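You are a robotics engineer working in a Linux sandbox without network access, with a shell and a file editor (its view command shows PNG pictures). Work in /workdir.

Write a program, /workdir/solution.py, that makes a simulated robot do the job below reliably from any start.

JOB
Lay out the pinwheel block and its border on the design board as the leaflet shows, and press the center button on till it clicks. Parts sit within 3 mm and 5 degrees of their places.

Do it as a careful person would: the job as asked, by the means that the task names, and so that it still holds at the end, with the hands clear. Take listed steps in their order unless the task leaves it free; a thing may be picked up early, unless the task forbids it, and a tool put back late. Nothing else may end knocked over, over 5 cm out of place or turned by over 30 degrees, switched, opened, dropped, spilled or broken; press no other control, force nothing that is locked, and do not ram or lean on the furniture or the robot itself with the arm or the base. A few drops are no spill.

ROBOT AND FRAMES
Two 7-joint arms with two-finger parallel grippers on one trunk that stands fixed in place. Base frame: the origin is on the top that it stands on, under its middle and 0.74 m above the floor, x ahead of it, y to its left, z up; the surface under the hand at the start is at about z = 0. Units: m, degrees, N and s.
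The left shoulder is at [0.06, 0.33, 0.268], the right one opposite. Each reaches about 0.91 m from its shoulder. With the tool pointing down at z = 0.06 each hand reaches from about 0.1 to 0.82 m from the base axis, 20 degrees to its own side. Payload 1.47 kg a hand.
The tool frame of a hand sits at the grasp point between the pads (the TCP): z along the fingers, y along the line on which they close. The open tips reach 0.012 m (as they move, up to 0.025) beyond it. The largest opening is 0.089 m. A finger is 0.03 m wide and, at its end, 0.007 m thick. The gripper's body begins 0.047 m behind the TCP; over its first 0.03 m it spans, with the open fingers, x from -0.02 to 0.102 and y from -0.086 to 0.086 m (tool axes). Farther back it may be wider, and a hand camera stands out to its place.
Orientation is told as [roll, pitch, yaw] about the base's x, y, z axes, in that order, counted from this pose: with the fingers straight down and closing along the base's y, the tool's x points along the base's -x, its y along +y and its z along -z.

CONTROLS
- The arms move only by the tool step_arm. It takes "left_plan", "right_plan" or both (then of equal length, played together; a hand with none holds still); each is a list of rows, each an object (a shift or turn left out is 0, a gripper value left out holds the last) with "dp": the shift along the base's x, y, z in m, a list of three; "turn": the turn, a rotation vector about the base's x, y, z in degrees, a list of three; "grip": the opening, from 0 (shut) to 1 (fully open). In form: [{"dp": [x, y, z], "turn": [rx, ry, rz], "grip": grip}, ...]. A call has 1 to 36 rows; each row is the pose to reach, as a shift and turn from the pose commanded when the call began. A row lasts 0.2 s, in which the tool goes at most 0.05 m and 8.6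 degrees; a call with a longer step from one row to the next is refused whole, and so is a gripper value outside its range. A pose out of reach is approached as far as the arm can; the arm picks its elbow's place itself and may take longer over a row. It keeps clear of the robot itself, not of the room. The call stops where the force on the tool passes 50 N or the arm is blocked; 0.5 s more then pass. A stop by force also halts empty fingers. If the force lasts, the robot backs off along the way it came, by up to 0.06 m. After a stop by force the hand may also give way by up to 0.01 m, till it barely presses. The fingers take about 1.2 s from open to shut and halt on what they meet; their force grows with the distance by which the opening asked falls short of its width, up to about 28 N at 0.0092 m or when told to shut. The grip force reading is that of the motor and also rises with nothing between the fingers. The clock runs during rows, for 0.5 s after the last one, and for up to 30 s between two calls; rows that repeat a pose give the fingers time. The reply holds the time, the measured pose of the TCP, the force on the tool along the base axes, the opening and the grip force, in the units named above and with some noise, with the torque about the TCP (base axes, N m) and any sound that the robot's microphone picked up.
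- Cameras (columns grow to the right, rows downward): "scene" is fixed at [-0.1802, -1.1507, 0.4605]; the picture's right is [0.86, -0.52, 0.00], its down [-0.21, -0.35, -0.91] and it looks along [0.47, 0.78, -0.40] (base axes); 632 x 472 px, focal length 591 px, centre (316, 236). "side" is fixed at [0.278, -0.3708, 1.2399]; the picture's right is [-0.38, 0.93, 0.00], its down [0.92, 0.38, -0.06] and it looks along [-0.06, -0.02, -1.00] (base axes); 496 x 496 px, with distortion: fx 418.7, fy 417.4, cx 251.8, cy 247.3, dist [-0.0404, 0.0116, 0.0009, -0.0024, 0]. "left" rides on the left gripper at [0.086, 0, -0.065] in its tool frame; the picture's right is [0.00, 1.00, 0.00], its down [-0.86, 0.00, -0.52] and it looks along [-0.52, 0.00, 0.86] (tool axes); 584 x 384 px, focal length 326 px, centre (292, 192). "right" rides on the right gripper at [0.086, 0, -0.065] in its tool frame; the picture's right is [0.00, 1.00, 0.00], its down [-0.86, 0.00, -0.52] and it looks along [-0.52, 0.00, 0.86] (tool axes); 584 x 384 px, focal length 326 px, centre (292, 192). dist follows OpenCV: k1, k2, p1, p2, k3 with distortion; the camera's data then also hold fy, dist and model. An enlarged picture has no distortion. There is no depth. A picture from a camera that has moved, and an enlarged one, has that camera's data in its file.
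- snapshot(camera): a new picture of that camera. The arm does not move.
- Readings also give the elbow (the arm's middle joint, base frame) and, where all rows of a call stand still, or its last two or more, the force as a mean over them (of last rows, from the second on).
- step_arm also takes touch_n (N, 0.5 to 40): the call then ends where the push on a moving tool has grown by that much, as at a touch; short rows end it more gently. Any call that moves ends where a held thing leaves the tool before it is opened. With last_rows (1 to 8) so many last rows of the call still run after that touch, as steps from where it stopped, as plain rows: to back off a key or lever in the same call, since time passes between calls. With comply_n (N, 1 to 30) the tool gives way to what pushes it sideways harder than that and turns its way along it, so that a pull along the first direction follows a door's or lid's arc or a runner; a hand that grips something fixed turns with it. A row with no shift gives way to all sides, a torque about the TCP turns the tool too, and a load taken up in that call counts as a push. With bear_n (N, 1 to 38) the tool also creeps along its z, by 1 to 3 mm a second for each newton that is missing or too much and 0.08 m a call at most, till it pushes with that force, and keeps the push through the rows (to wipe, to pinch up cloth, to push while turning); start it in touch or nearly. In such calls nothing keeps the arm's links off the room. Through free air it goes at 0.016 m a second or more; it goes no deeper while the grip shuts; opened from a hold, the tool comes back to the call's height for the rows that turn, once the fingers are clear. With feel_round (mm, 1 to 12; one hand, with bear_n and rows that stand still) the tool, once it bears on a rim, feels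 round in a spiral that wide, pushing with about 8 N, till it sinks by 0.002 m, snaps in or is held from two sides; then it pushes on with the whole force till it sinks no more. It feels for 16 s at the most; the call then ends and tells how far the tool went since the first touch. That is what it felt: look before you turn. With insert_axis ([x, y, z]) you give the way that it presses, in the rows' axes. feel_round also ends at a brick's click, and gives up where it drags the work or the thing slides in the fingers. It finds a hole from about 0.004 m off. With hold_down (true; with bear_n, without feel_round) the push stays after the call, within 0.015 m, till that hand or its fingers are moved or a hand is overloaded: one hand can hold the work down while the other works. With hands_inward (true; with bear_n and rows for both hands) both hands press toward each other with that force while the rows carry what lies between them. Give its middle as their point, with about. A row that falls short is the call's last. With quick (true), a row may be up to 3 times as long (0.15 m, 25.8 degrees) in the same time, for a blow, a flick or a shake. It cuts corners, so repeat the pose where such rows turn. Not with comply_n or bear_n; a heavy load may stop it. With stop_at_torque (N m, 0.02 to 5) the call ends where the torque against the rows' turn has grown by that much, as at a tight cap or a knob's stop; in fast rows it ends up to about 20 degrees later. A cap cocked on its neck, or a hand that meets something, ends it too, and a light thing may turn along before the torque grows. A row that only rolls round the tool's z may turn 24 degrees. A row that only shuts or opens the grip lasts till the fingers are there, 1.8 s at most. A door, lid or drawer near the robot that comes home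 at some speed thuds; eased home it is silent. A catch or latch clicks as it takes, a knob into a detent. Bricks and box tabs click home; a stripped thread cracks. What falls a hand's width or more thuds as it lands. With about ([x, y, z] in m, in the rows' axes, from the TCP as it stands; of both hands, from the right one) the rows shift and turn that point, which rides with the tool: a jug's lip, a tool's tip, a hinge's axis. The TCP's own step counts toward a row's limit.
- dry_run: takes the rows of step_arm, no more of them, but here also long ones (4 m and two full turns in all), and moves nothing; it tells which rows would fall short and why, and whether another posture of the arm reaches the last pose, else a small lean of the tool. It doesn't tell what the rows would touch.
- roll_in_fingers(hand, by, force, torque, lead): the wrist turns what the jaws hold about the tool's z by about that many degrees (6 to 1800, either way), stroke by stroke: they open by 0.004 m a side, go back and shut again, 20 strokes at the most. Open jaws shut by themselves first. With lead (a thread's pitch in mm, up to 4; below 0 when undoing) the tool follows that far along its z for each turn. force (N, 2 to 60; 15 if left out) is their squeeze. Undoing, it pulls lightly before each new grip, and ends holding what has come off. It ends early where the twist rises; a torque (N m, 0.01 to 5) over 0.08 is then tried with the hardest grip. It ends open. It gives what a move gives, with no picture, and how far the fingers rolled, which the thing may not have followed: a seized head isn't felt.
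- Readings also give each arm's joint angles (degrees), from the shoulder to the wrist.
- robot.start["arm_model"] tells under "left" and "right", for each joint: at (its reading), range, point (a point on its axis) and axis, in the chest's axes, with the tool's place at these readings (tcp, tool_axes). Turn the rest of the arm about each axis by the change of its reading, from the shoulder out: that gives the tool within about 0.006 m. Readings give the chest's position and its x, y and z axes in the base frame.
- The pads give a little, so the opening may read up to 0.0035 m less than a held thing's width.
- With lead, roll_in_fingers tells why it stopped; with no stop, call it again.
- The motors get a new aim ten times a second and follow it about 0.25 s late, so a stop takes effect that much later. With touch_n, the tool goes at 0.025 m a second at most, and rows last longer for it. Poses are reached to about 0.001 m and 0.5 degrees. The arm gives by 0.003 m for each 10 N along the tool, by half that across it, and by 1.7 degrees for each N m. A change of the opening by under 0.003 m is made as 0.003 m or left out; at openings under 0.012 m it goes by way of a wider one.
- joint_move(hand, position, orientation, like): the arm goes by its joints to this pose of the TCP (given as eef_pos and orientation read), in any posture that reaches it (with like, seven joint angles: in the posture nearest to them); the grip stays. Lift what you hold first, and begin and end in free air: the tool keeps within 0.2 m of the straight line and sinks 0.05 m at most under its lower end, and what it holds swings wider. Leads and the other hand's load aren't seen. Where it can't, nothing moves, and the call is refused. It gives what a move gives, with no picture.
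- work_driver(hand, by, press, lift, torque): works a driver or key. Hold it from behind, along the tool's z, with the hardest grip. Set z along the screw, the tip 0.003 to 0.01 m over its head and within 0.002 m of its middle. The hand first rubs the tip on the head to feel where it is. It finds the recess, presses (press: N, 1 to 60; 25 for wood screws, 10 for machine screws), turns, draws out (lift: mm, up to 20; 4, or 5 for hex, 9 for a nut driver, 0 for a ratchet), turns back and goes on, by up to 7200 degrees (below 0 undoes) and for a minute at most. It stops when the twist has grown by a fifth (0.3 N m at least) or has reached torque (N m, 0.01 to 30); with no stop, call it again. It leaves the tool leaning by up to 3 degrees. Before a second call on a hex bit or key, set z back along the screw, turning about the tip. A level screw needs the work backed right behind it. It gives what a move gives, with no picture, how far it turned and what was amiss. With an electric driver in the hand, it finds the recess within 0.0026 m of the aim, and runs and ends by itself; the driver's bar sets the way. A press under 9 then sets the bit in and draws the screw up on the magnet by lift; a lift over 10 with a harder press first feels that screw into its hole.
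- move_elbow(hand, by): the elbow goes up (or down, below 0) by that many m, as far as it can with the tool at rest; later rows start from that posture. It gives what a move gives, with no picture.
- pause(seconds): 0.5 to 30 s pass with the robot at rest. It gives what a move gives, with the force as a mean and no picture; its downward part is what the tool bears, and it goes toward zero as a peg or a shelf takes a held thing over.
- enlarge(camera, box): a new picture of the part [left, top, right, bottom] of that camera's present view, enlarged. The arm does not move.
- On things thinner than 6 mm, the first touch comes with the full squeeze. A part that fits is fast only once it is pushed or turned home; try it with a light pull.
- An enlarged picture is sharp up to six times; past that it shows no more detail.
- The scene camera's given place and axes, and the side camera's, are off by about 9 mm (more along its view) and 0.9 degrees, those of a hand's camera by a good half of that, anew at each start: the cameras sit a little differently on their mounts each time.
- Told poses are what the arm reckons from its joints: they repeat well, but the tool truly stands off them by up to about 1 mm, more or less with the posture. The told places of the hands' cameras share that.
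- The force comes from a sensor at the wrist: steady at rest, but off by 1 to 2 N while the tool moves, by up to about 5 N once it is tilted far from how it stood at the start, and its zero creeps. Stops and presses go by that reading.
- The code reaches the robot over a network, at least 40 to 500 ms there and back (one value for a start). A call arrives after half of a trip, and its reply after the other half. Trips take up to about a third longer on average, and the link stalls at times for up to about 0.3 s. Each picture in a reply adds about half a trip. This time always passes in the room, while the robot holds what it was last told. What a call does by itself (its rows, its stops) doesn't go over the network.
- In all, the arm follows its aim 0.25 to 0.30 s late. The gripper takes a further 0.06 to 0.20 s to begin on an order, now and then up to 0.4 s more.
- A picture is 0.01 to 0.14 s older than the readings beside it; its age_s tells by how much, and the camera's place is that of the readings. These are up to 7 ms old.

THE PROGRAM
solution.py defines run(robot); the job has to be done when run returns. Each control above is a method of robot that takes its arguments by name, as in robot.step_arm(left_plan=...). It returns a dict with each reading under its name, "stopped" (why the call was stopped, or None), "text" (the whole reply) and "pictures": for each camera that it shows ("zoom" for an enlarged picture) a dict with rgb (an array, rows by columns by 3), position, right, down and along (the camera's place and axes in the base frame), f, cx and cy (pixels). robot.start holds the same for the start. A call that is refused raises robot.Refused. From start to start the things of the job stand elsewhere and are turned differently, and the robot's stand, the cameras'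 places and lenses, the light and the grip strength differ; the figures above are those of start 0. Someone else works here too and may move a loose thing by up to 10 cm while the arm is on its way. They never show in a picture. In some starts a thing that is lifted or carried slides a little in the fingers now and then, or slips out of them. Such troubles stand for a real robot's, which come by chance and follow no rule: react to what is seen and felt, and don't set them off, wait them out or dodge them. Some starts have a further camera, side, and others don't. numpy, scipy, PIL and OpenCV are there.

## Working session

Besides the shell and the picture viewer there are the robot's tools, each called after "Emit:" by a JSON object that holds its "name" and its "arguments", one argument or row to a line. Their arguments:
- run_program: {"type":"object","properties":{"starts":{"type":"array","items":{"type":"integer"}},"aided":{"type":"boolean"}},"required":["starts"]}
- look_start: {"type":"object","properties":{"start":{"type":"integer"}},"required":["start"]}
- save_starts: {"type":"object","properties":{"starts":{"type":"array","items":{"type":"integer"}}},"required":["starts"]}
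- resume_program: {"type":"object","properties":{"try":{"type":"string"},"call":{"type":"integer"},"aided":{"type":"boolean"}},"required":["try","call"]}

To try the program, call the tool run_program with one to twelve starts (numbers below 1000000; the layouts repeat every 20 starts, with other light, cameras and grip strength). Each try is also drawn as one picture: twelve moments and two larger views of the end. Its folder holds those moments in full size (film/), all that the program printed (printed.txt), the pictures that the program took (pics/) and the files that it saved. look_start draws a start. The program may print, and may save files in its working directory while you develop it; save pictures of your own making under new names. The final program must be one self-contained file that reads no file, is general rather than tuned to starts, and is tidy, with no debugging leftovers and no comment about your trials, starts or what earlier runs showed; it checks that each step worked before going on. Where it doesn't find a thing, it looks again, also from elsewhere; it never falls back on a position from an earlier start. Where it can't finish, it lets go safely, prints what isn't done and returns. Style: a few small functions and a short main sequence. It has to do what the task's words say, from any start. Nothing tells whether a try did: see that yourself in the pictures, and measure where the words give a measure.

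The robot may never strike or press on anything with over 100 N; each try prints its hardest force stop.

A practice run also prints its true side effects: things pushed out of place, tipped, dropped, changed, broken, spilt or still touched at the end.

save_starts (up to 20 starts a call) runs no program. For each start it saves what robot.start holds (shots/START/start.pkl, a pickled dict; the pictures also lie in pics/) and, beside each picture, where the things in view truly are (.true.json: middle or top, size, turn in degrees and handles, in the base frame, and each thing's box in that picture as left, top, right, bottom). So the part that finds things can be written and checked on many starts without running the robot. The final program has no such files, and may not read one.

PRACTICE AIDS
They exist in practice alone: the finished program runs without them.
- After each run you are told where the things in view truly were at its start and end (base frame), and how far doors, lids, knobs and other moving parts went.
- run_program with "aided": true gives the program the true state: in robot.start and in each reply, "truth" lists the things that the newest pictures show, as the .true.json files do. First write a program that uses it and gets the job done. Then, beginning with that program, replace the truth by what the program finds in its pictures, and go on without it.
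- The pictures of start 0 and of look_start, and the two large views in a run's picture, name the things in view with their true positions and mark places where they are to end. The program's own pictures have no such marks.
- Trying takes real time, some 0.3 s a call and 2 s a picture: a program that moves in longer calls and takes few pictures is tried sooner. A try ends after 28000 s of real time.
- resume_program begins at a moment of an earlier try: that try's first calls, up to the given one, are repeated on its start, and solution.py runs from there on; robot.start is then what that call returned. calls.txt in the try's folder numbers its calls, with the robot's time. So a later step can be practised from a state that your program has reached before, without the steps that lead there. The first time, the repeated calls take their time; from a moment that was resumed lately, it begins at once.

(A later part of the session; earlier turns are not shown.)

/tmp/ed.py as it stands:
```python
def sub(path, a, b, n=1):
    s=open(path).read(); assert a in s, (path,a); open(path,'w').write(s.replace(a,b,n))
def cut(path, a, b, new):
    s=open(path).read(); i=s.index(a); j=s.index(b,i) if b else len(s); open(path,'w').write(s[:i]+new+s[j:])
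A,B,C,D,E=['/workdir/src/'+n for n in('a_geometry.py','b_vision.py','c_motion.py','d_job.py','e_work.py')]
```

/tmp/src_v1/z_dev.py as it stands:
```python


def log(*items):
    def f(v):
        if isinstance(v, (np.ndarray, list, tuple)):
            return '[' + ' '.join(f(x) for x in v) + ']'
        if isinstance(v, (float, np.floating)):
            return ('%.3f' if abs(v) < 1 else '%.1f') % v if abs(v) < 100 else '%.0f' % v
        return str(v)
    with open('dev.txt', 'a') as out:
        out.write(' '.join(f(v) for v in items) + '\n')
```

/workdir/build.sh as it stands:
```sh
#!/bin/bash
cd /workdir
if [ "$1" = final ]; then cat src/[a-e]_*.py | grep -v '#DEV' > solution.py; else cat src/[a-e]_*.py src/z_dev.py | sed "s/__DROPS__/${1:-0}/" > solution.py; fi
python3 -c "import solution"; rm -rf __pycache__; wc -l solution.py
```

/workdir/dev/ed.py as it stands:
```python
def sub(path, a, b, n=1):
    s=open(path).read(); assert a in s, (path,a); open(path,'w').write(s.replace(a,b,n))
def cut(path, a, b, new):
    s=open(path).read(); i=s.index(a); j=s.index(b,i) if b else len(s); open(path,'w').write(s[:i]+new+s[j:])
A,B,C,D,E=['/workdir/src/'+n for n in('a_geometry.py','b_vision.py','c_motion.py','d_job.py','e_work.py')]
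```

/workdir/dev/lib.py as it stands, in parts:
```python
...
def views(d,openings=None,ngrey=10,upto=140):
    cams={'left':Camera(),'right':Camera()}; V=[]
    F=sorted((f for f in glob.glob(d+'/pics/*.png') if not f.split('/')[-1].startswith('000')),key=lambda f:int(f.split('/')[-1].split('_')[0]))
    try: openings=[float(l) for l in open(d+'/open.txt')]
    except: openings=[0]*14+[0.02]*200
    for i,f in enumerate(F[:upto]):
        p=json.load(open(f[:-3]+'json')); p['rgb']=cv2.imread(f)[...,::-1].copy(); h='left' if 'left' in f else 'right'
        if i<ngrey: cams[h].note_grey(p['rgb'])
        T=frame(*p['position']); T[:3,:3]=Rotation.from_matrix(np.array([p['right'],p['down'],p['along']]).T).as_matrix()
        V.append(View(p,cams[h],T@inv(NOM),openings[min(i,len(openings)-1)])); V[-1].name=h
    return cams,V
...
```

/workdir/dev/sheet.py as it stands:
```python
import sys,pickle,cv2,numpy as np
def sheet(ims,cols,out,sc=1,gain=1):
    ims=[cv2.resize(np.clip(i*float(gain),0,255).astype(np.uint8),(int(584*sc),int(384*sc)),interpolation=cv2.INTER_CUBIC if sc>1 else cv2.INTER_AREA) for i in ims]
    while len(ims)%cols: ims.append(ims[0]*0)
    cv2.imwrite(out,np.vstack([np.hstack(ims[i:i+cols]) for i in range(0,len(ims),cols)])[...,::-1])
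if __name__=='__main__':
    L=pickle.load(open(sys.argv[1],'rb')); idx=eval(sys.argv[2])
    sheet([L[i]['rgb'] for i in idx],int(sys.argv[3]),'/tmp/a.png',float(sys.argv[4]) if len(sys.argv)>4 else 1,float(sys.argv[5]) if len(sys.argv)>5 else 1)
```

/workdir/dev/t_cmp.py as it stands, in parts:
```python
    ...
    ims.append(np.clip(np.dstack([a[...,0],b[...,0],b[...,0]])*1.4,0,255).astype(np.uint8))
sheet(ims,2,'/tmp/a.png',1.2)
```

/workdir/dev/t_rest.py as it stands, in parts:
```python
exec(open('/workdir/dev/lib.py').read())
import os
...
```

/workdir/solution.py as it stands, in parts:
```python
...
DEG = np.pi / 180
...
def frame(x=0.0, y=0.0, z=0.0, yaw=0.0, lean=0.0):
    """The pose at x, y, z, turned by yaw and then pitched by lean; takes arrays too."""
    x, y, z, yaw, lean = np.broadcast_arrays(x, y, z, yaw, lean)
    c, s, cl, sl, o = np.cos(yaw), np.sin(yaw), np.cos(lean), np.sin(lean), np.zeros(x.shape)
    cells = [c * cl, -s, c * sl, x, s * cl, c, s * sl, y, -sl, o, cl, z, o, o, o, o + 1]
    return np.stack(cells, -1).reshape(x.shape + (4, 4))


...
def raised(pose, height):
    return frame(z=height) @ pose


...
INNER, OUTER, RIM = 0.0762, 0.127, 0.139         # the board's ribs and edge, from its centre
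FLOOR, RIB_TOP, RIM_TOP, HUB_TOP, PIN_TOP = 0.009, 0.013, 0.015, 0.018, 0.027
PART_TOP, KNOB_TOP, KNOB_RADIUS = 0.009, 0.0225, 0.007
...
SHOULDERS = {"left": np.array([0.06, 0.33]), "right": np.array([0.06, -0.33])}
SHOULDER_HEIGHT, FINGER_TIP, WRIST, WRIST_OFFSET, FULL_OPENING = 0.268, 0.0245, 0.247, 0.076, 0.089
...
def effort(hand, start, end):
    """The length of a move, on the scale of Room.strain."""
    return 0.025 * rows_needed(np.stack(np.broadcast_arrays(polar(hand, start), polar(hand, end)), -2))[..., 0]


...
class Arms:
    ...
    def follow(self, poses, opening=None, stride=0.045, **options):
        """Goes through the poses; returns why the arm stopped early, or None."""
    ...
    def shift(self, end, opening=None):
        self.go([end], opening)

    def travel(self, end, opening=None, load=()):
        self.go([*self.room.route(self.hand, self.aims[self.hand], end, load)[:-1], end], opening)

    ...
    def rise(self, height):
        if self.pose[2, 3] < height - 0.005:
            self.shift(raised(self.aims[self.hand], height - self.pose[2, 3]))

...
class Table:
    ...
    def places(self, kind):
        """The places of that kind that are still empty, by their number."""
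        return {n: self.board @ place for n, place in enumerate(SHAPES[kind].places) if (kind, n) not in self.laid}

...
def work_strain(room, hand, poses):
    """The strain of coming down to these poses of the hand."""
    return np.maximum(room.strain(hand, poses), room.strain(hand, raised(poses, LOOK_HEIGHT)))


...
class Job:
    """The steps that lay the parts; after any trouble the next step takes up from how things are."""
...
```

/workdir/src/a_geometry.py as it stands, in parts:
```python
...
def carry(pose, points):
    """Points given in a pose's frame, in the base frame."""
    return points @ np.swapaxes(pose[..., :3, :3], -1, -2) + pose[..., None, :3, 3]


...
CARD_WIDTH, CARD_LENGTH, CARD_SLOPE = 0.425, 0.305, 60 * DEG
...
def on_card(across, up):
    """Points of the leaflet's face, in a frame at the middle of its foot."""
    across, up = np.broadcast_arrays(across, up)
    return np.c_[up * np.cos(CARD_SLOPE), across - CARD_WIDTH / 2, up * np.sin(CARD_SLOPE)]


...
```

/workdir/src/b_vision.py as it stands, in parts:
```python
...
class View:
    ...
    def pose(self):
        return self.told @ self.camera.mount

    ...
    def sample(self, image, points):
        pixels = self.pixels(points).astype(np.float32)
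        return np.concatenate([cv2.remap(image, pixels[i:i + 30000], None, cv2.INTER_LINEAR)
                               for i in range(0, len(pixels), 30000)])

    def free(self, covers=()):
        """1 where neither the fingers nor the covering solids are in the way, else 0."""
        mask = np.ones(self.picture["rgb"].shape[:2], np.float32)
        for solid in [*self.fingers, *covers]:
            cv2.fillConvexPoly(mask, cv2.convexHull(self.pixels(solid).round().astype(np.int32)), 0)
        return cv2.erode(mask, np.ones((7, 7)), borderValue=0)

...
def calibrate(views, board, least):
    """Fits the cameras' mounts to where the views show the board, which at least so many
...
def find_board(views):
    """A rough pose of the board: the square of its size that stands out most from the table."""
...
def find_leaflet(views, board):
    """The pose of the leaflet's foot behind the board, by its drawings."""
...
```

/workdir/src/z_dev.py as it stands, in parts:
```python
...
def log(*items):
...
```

```bash
cd /workdir && python3 - <<'EOF'
exec(open('/workdir/dev/ed.py').read())
sub(A,"FLOOR, RIB_TOP, RIM_TOP, HUB_TOP, PIN_TOP = 0.009, 0.013, 0.015, 0.018, 0.027","FLOOR, RIB_TOP, RIM_TOP, HUB_TOP = 0.009, 0.013, 0.015, 0.018")
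EOF
./build.sh 0 && cat >> solution.py <<'EOF'


_lay, _done = Job.lay, set()
def _push(self, kind):
    n, arms, table = len(self.table.laid), self.arms, self.table
    if n in (2, 7, 13) and n not in _done:
        _done.add(n)
        spot = min(table.places("black square").values(), key=lambda p: norm(p[:2, 3] - SHOULDERS[arms.hand]))
        poses = frame(*spot[:2, 3], 0.0105 + FINGER_TIP, np.arange(0, 360, 15) * DEG)
        p = poses[(work_strain(arms.room, arms.hand, poses) + effort(arms.hand, arms.pose, poses)).argmin()]
        arms.travel(raised(p, 0.06), 0)
        arms.shift(p)
        d = {2: (-0.05, 0.0), 7: (0.06, 0.0), 13: (-0.02, 0.07)}[n]
        arms.follow([frame(*d) @ p], stride=0.005)
        arms.follow([frame(*(np.array(d) * 0.95)) @ p], stride=0.005)
        arms.aims[arms.hand] = arms.pose
        arms.rise(0.12)
        log('DEV PUSH')
    return _lay(self, kind)
Job.lay = _push
EOF
python3 -c "import solution"; rm -rf __pycache__
```

```text
1314 solution.py
```

Emit:
{"name": "run_program", "arguments": {
  "starts": [4,16],
  "aided": true
}}

```text
start 4: the program ran to its end; ended at 1059 s after 692 calls; force stops 0; side effects: none; picture: runs/029_start4/film.png
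truly, at the start (base frame, m): design board middle [0.376, 0.002, 0.014], turned -93.0 degrees; red triangle patch middle [0.174, 0.217, 0.012], turned -75.0 degrees; red triangle patch middle [0.308, 0.227, 0.012], turned 82.0 degrees; red triangle patch middle [0.432, 0.217, 0.012], turned -97.0 degrees; red triangle patch middle [0.442, 0.219, 0.012], turned 79.0 degrees; black triangle patch middle [0.278, -0.2, 0.012], turned -85.0 degrees; black triangle patch middle [0.297, -0.234, 0.012], turned 88.0 degrees; black triangle patch middle [0.43, -0.206, 0.012], turned -101.0 degrees; black triangle patch middle [0.398, -0.26, 0.012], turned 103.0 degrees; orange border strip middle [0.331, 0.354, 0.012], turned -88.0 degrees; orange border strip middle [0.245, 0.502, 0.012], turned 5.0 degrees; orange border strip middle [0.263, -0.318, 0.012], turned -92.0 degrees; orange border strip middle [0.256, -0.39, 0.012], turned -90.0 degrees; black corner square middle [0.468, 0.413, 0.012], turned -14.0 degrees; black corner square middle [0.374, 0.501, 0.012], turned -81.0 degrees; black corner square middle [0.418, -0.374, 0.012], turned 27.0 degrees
truly, at the end (base frame, m): design board middle [0.384, 0.045, 0.014], turned -93.0 degrees; red triangle patch middle [0.341, 0.008, 0.021], turned 177.0 degrees; red triangle patch middle [0.349, 0.086, 0.021], turned 87.0 degrees; red triangle patch middle [0.421, 0.001, 0.021], turned -93.0 degrees; red triangle patch middle [0.427, 0.079, 0.021], turned -3.0 degrees; black triangle patch middle [0.424, 0.082, 0.021], turned -3.0 degrees; black triangle patch middle [0.347, 0.084, 0.021], turned 87.0 degrees; black triangle patch middle [0.423, 0.003, 0.021], turned -93.0 degrees; black triangle patch middle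 [0.345, 0.006, 0.021], turned 177.0 degrees; orange border strip middle [0.486, 0.038, 0.021], turned 177.0 degrees; orange border strip middle [0.39, 0.145, 0.021], turned -93.0 degrees; orange border strip middle [0.283, 0.05, 0.021], turned 177.0 degrees; orange border strip middle [0.379, -0.057, 0.021], turned -93.0 degrees; black corner square middle [0.492, 0.14, 0.021], turned -93.0 degrees; black corner square middle [0.289, 0.151, 0.021], turned -94.0 degrees; black corner square middle [0.278, -0.052, 0.021], turned -3.0 degrees
Trouble: the board is no longer where it was
Trouble: the part slipped out of the fingers
Trouble: the board is no longer where it was
Trouble: the part slipped out of the fingers
Done: all parts sit in their places and the button clicked.

start 16: the program ran to its end; ended at 1349 s after 806 calls; force stops 0; side effects: none; picture: runs/029_start16/film.png
truly, at the start (base frame, m): design board middle [0.34, -0.091, 0.014], turned -86.0 degrees; red triangle patch middle [0.174, 0.13, 0.012], turned 170.0 degrees; red triangle patch middle [0.285, 0.143, 0.012], turned 121.0 degrees; red triangle patch middle [0.582, 0.359, 0.012], turned -53.0 degrees; red triangle patch middle [0.409, 0.17, 0.012], turned 103.0 degrees; black triangle patch middle [0.318, -0.304, 0.012], turned -89.0 degrees; black triangle patch middle [0.207, -0.31, 0.012], turned 160.0 degrees; black triangle patch middle [0.491, -0.335, 0.012], turned -78.0 degrees; black triangle patch middle [0.415, -0.331, 0.012], turned 90.0 degrees; orange border strip middle [0.29, 0.278, 0.012], turned -84.0 degrees; orange border strip middle [0.203, 0.426, 0.012], turned -86.0 degrees; orange border strip middle [0.177, -0.428, 0.012],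 turned -100.0 degrees; orange border strip middle [0.364, -0.504, 0.012], turned -88.0 degrees; black corner square middle [0.464, 0.419, 0.012], turned 38.0 degrees; black corner square middle [0.435, 0.277, 0.012], turned 10.0 degrees; black corner square middle [0.361, -0.412, 0.012], turned -89.0 degrees
truly, at the end (base frame, m): design board middle [0.366, -0.044, 0.014], turned -87.0 degrees; red triangle patch middle [0.407, -0.083, 0.021], turned -87.0 degrees; red triangle patch middle [0.328, -0.084, 0.021], turned -177.0 degrees; red triangle patch middle [0.326, -0.006, 0.021], turned 93.0 degrees; red triangle patch middle [0.404, -0.005, 0.021], turned 3.0 degrees; black triangle patch middle [0.409, -0.081, 0.021], turned -87.0 degrees; black triangle patch middle [0.331, -0.087, 0.021], turned -177.0 degrees; black triangle patch middle [0.401, -0.002, 0.021], turned 3.0 degrees; black triangle patch middle [0.324, -0.009, 0.021], turned 93.0 degrees; orange border strip middle [0.264, -0.049, 0.021], turned -177.0 degrees; orange border strip middle [0.36, 0.057, 0.021], turned -87.0 degrees; orange border strip middle [0.467, -0.039, 0.021], turned 3.0 degrees; orange border strip middle [0.372, -0.145, 0.021], turned -87.0 degrees; black corner square middle [0.258, 0.051, 0.021], turned 93.0 degrees; black corner square middle [0.461, 0.063, 0.021], turned 3.0 degrees; black corner square middle [0.473, -0.14, 0.021], turned -87.0 degrees
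Trouble: the red triangle slid in the fingers
Trouble: the arm fell short of its aim
Trouble: the part slipped out of the fingers
Trouble: the part slipped out of the fingers
Trouble: the fingers missed the black triangle
Trouble: the board is no longer where it was
Trouble: the board is no longer where it was
Trouble: the black square slid in the fingers
Done: all parts sit in their places and the button clicked.
```

```bash
cd /workdir; f(){ grep -v -e "^chest" -e "joints allow" -e "changed by as much" $1 | cut -c1-200; }; for s in 4 16; do echo == $s; f runs/029_start$s/dev.txt | grep -A9 "DEV PUSH" | grep -v -e "  J " -e swing -e look -e held; done; f runs/029_start16/dev.txt | grep -B8 -A16 "fell short"
```

```text
== 4
 23 DEV PUSH
 23 red triangle 0 left 0.48 [0.46 0.23 0.00] [0.41 -14.5 168 -0.00] [0.48 -39.5 112 -0.00] 184
 26  sight [-0.04 0.23] 0.04 1.0 -0.66 1.0 [7.7 13.3 -22.7 285 [70.0 74.0 23.0]]
 26   board [-2.6 0.04] 0.49 0.87
 26  sink [0.10 0.13 0.23] 0.60
 27   board [-0.05 -0.33] -0.01 0.94
--
 46 DEV PUSH
 46 black triangle 2 right 0.38 [0.39 -0.28 -0.00] [0.34 9.4 93.5 0.00] [0.40 44.4 133 0.00] 352
 49  sight [0.08 -0.06] 0.05 0.87 -1.2 0.87 [13.7 -10.2 -24.7 0.70 [74.0 70.0 23.0]]
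 49   board [-2.1 -0.51] 4.7 0.12
 49 TROUBLE the board is no longer where it was 
--
 90 DEV PUSH
 90 black square 3 right 0.73 [0.56 -0.36 -0.00] [0.50 -3.5 181 -0.00] [0.51 28.0 97.3 0.00] 699
 93  sight [0.14 0.04] -0.16 0.82 -1.5 0.98 [166 170 -59.2 231 [50.0 50.0 23.0]]
 93   board [1.8 2.6] 0.87 0.07
 93 TROUBLE the board is no longer where it was 
== 16
 60 DEV PUSH
 60 black triangle 2 right 7.5 [0.22 -0.32 -0.00] [0.16 0.59 324 21.0] [0.33 34.9 314 21.0] 520
 63  sight [0.04 0.00] 0.01 0.99 -0.66 0.99 [-12.7 6.9 -34.3 195 [74.0 70.0 23.0]]
 63   board [-1.8 -3.7] 2.9 0.10
 63 TROUBLE the board is no longer where it was 
--
109 DEV PUSH
109 black square 0 left 1.1 [0.44 0.28 -0.00] [0.38 -7.9 288 0.00] [0.49 -37.2 320 0.00] 955
112  sight [0.32 -0.04] -8.2 0.90 -0.15 0.91 [0.09 -0.41 -24.3 81.3 [50.0 50.0 23.0]]
 25  sink [-0.13 0.78 2.4] 0.10
 26  sight [0.09 0.02] 0.09 0.89 0.55 0.92 [15.4 -4.9 -24.6 210 [70.0 74.0 23.0]]
 26   board [-0.03 0.18] -0.01 0.93
 26  sink [0.17 0.69 -0.05] 0.70
 27   board [0.19 -0.11] 0.00 0.95
 27  sits red triangle 0 0.56 0.84
 27   J right [0.23 34.7 0.09 85.3 -0.10] [10 -42 30 172 27 49 75] [-0.11 -0.33 0.51]
 27   short [-4.0 -1.2 -5.3 -0.44 7.8 -0.01] ight_elbow: [0.0459, -0.5941, 0.4041]
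 27 TROUBLE the arm fell short of its aim 
 27 red triangle 3 left 1.8 [0.58 0.34 -0.00] [0.52 1.6 290 -0.00] [0.56 -56.4 316 0.00] 236
 27   J right [0.32 42.9 0.39 77.0 -0.10] [103 -41 -37 115 -23 98 130] [0.13 -0.48 0.52]
 27   swing right None [-0.05 -0.52 -0.20 -0.19 -3.5 -0.81] [-77 -19 -1 110 0 89 103] 244
 27   swing left None [0.05 0.41 0.00 2.3 -0.96 2.4] [-2 -19 0 110 0 89 110] 247
 27   J left [0.52 1.6 0.12 290 0.10] [-2 16 1 115 0 48 110] [0.19 0.33 0.53]
 28  look [0.30 -1.8] 1.0
 29  held [-0.30 -0.06] 0.06 1.0 [-0.05 -0.46 -36.7] 14.4 [-13.3 9.9 -24.6 15.4 [70.0 74.0 23.0]]
 29   STOP stopped in row 5 (left hand): the held thing left the tool; the commanded pose is now the measured one
 29 TROUBLE the part slipped out of the fingers 
 29   J left [0.42 -12.8 0.12 313 -0.30] [8 0 4 136 0 43 132] [0.11 0.32 0.56]
 30   J left [0.43 -15.1 0.12 180 -0.20] [19 1 -3 134 0 44 0] [0.12 0.31 0.56]
 31   J left [0.43 -18.4 0.12 78.4 0.20] [26 1 -8 134 0 44 -102] [0.12 0.31 0.56]
 32   fallen [542 285 3.0] 1.00 0.98 1.0 [543 287 0.01] 0.38
 32 red triangle 1 left 0.61 [0.54 0.29 0.00] [0.48 -5.1 43.5 -0.00] [0.45 -55.8 240 0.00] 281
 32   J left [0.48 -5.2 0.12 43.4 0.30] [17 11 -12 122 3 46 -139] [0.17 0.31 0.54]
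 33  look [0.71 -0.66] 1.00
```

```bash
cd /workdir && cat > dev/t_leaf.py <<'EOF'
exec(open('/workdir/dev/lib.py').read())
import os
ims={}
for d in sorted(glob.glob('/workdir/runs/0*_start*'),reverse=True):
    s=int(d.split('start')[-1])%20
    if s in ims or not os.path.exists(d+'/open.txt') or len(glob.glob(d+'/pics/*.png'))<40: continue
    try:
        cams,V=views(d,upto=16); b=calibrate(V[:10],find_board(V[:10]),1); L=find_leaflet(V[:10],b)
    except Exception as e: print(d,e); continue
    a,u=np.meshgrid(np.linspace(CARD_WIDTH,0,390),np.linspace(CARD_LENGTH,0,280))
    P=carry(L,on_card(a.ravel(),u.ravel())).reshape(280,390,3)
    v=max(V[:10],key=lambda v:v.sample(v.free(),P).mean()-0.3*norm(v.pose[:3,3]-P[140,195]))
    im=np.clip(v.sample(v.rgb,P)*150,0,255).astype(np.uint8); cv2.putText(im,str(s),(5,20),0,0.7,(0,0,255),2); ims[s]=im
print(sorted(ims))
sheet([ims[k] for k in sorted(ims)],5,'/tmp/a.png',1)
EOF
python3 dev/t_leaf.py
```

```text
[0, 1, 2, 3, 4, 5, 6, 7, 8, 9, 10, 11, 12, 13, 14, 15, 16, 17, 18, 19]
```

View /tmp/a.png

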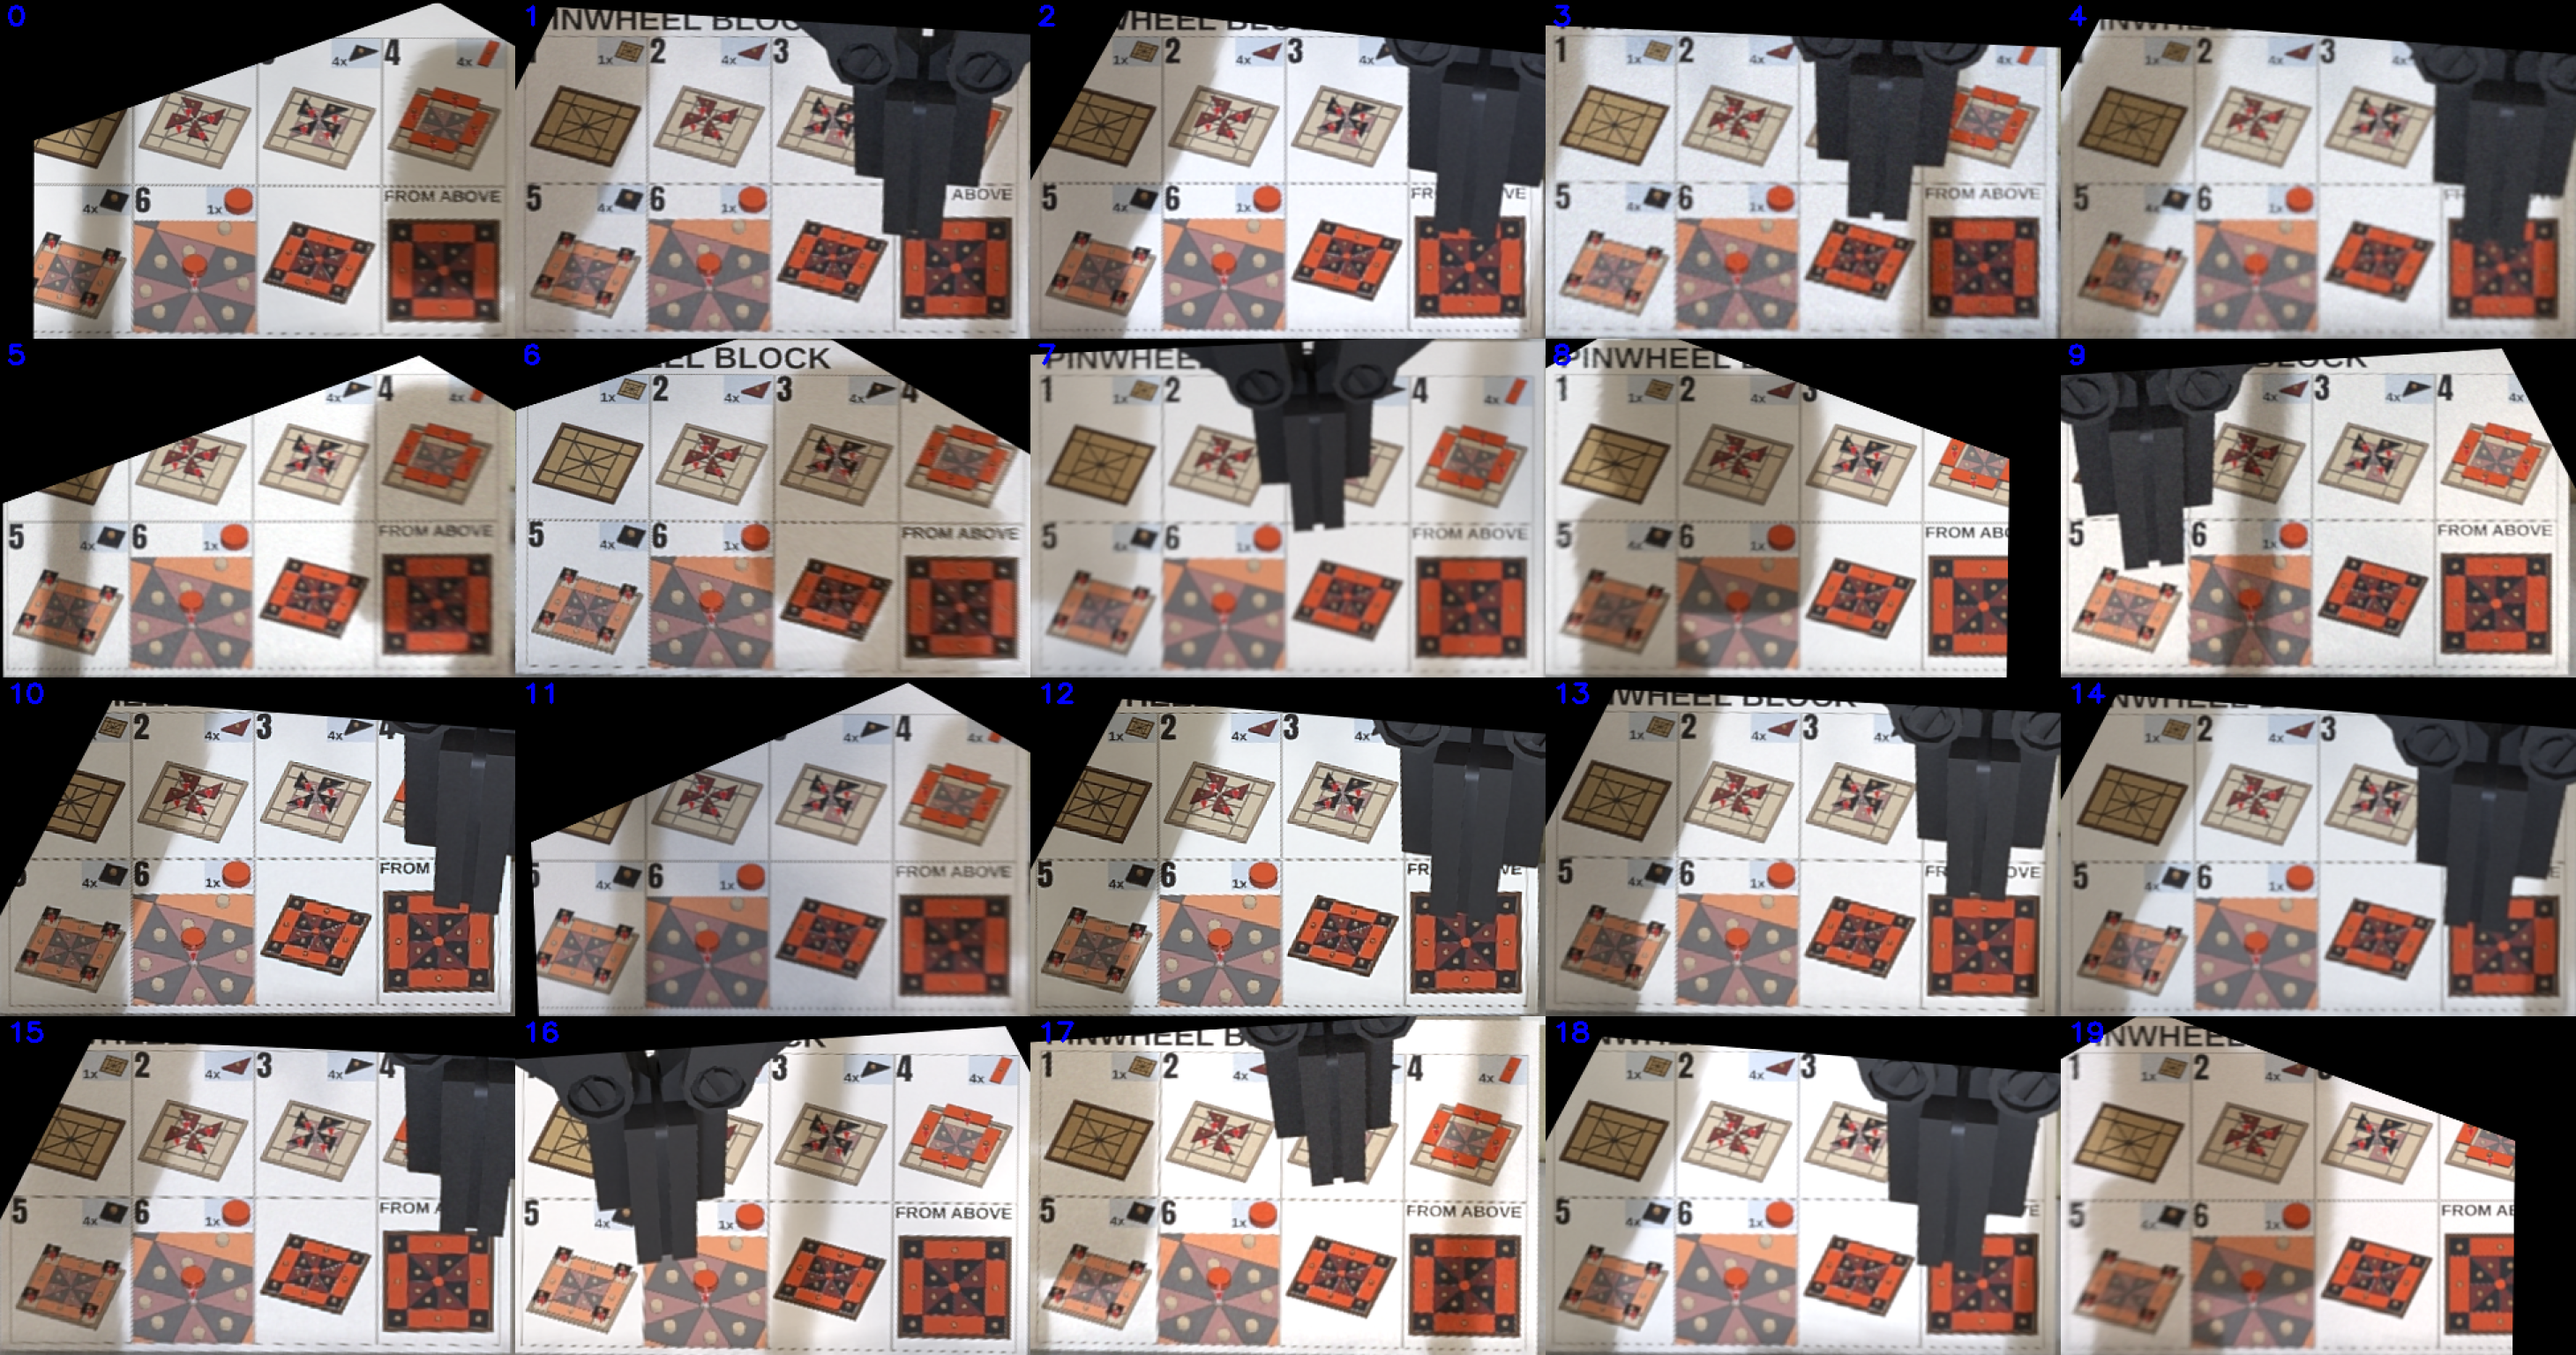

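```bash
cd /workdir && ./build.sh final && md5sum solution.py && grep -n -i -E "#DEV|dev_|spy|truth|start [0-9]|trial|open\(" solution.py; grep -n "#" solution.py | grep -v -e "# ----" | cut -c1-150
```

```text
1231 solution.py
b2bd89d53d2dbb17f939bb6018ae929f  solution.py
469:        trials = spot @ frame(*grid(near, near, 0, np.arange(0, 360 / shape.symmetry, 6) * DEG))
470:        fits = colour_fit([view], shape, trials, covers)
472:            pose, edge_fit = refine([view], shape, trials[fits.argmax()], 0.004, covers=covers)
89:INNER, OUTER, RIM = 0.0762, 0.127, 0.139         # the board's ribs and edge, from its centre
95:# One of the four pockets of each kind, as the leaflet shows them from above.
101:# What sets a thing off from its surroundings: weights of red, green and blue, and the most that counts.
167:SHAPES = {"red triangle": patch_shape("red triangle", 1),           # in the leaflet's order
497:POSTS = [(0.06, 0.33, 0.058), (0.06, -0.33, 0.058), (-0.03, 0.0, 0.065)]       # arm bases and mast
541:        self.spots = np.zeros((0, 2))       # where things of the job have been seen
610:        self.clicked = False        # whether the button has been heard to snap on
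748:SURE = 0.7                  # the fit from which a part counts as found
760:        self.board = None           # its pose
761:        self.stale = True           # whether the whole table has to be looked at
762:        self.loose = []             # the parts that are still to be laid
763:        self.laid = set()           # kind and number of each place that is filled
932:Plan = namedtuple("Plan", "cost part hand grip number goal")        # no goal: by way of the table
935:PATIENCE = 30               # steps that may pass without a further part being laid
1017:        self.held = None            # the part in the fingers, in the hand's frame
1018:        self.shown = None           # its pose in the camera's frame
1019:        self.doubt = None           # a part that may not be where it is thought to be
1020:        self.checked = False        # whether the whole board was gone over since the last part was laid
```

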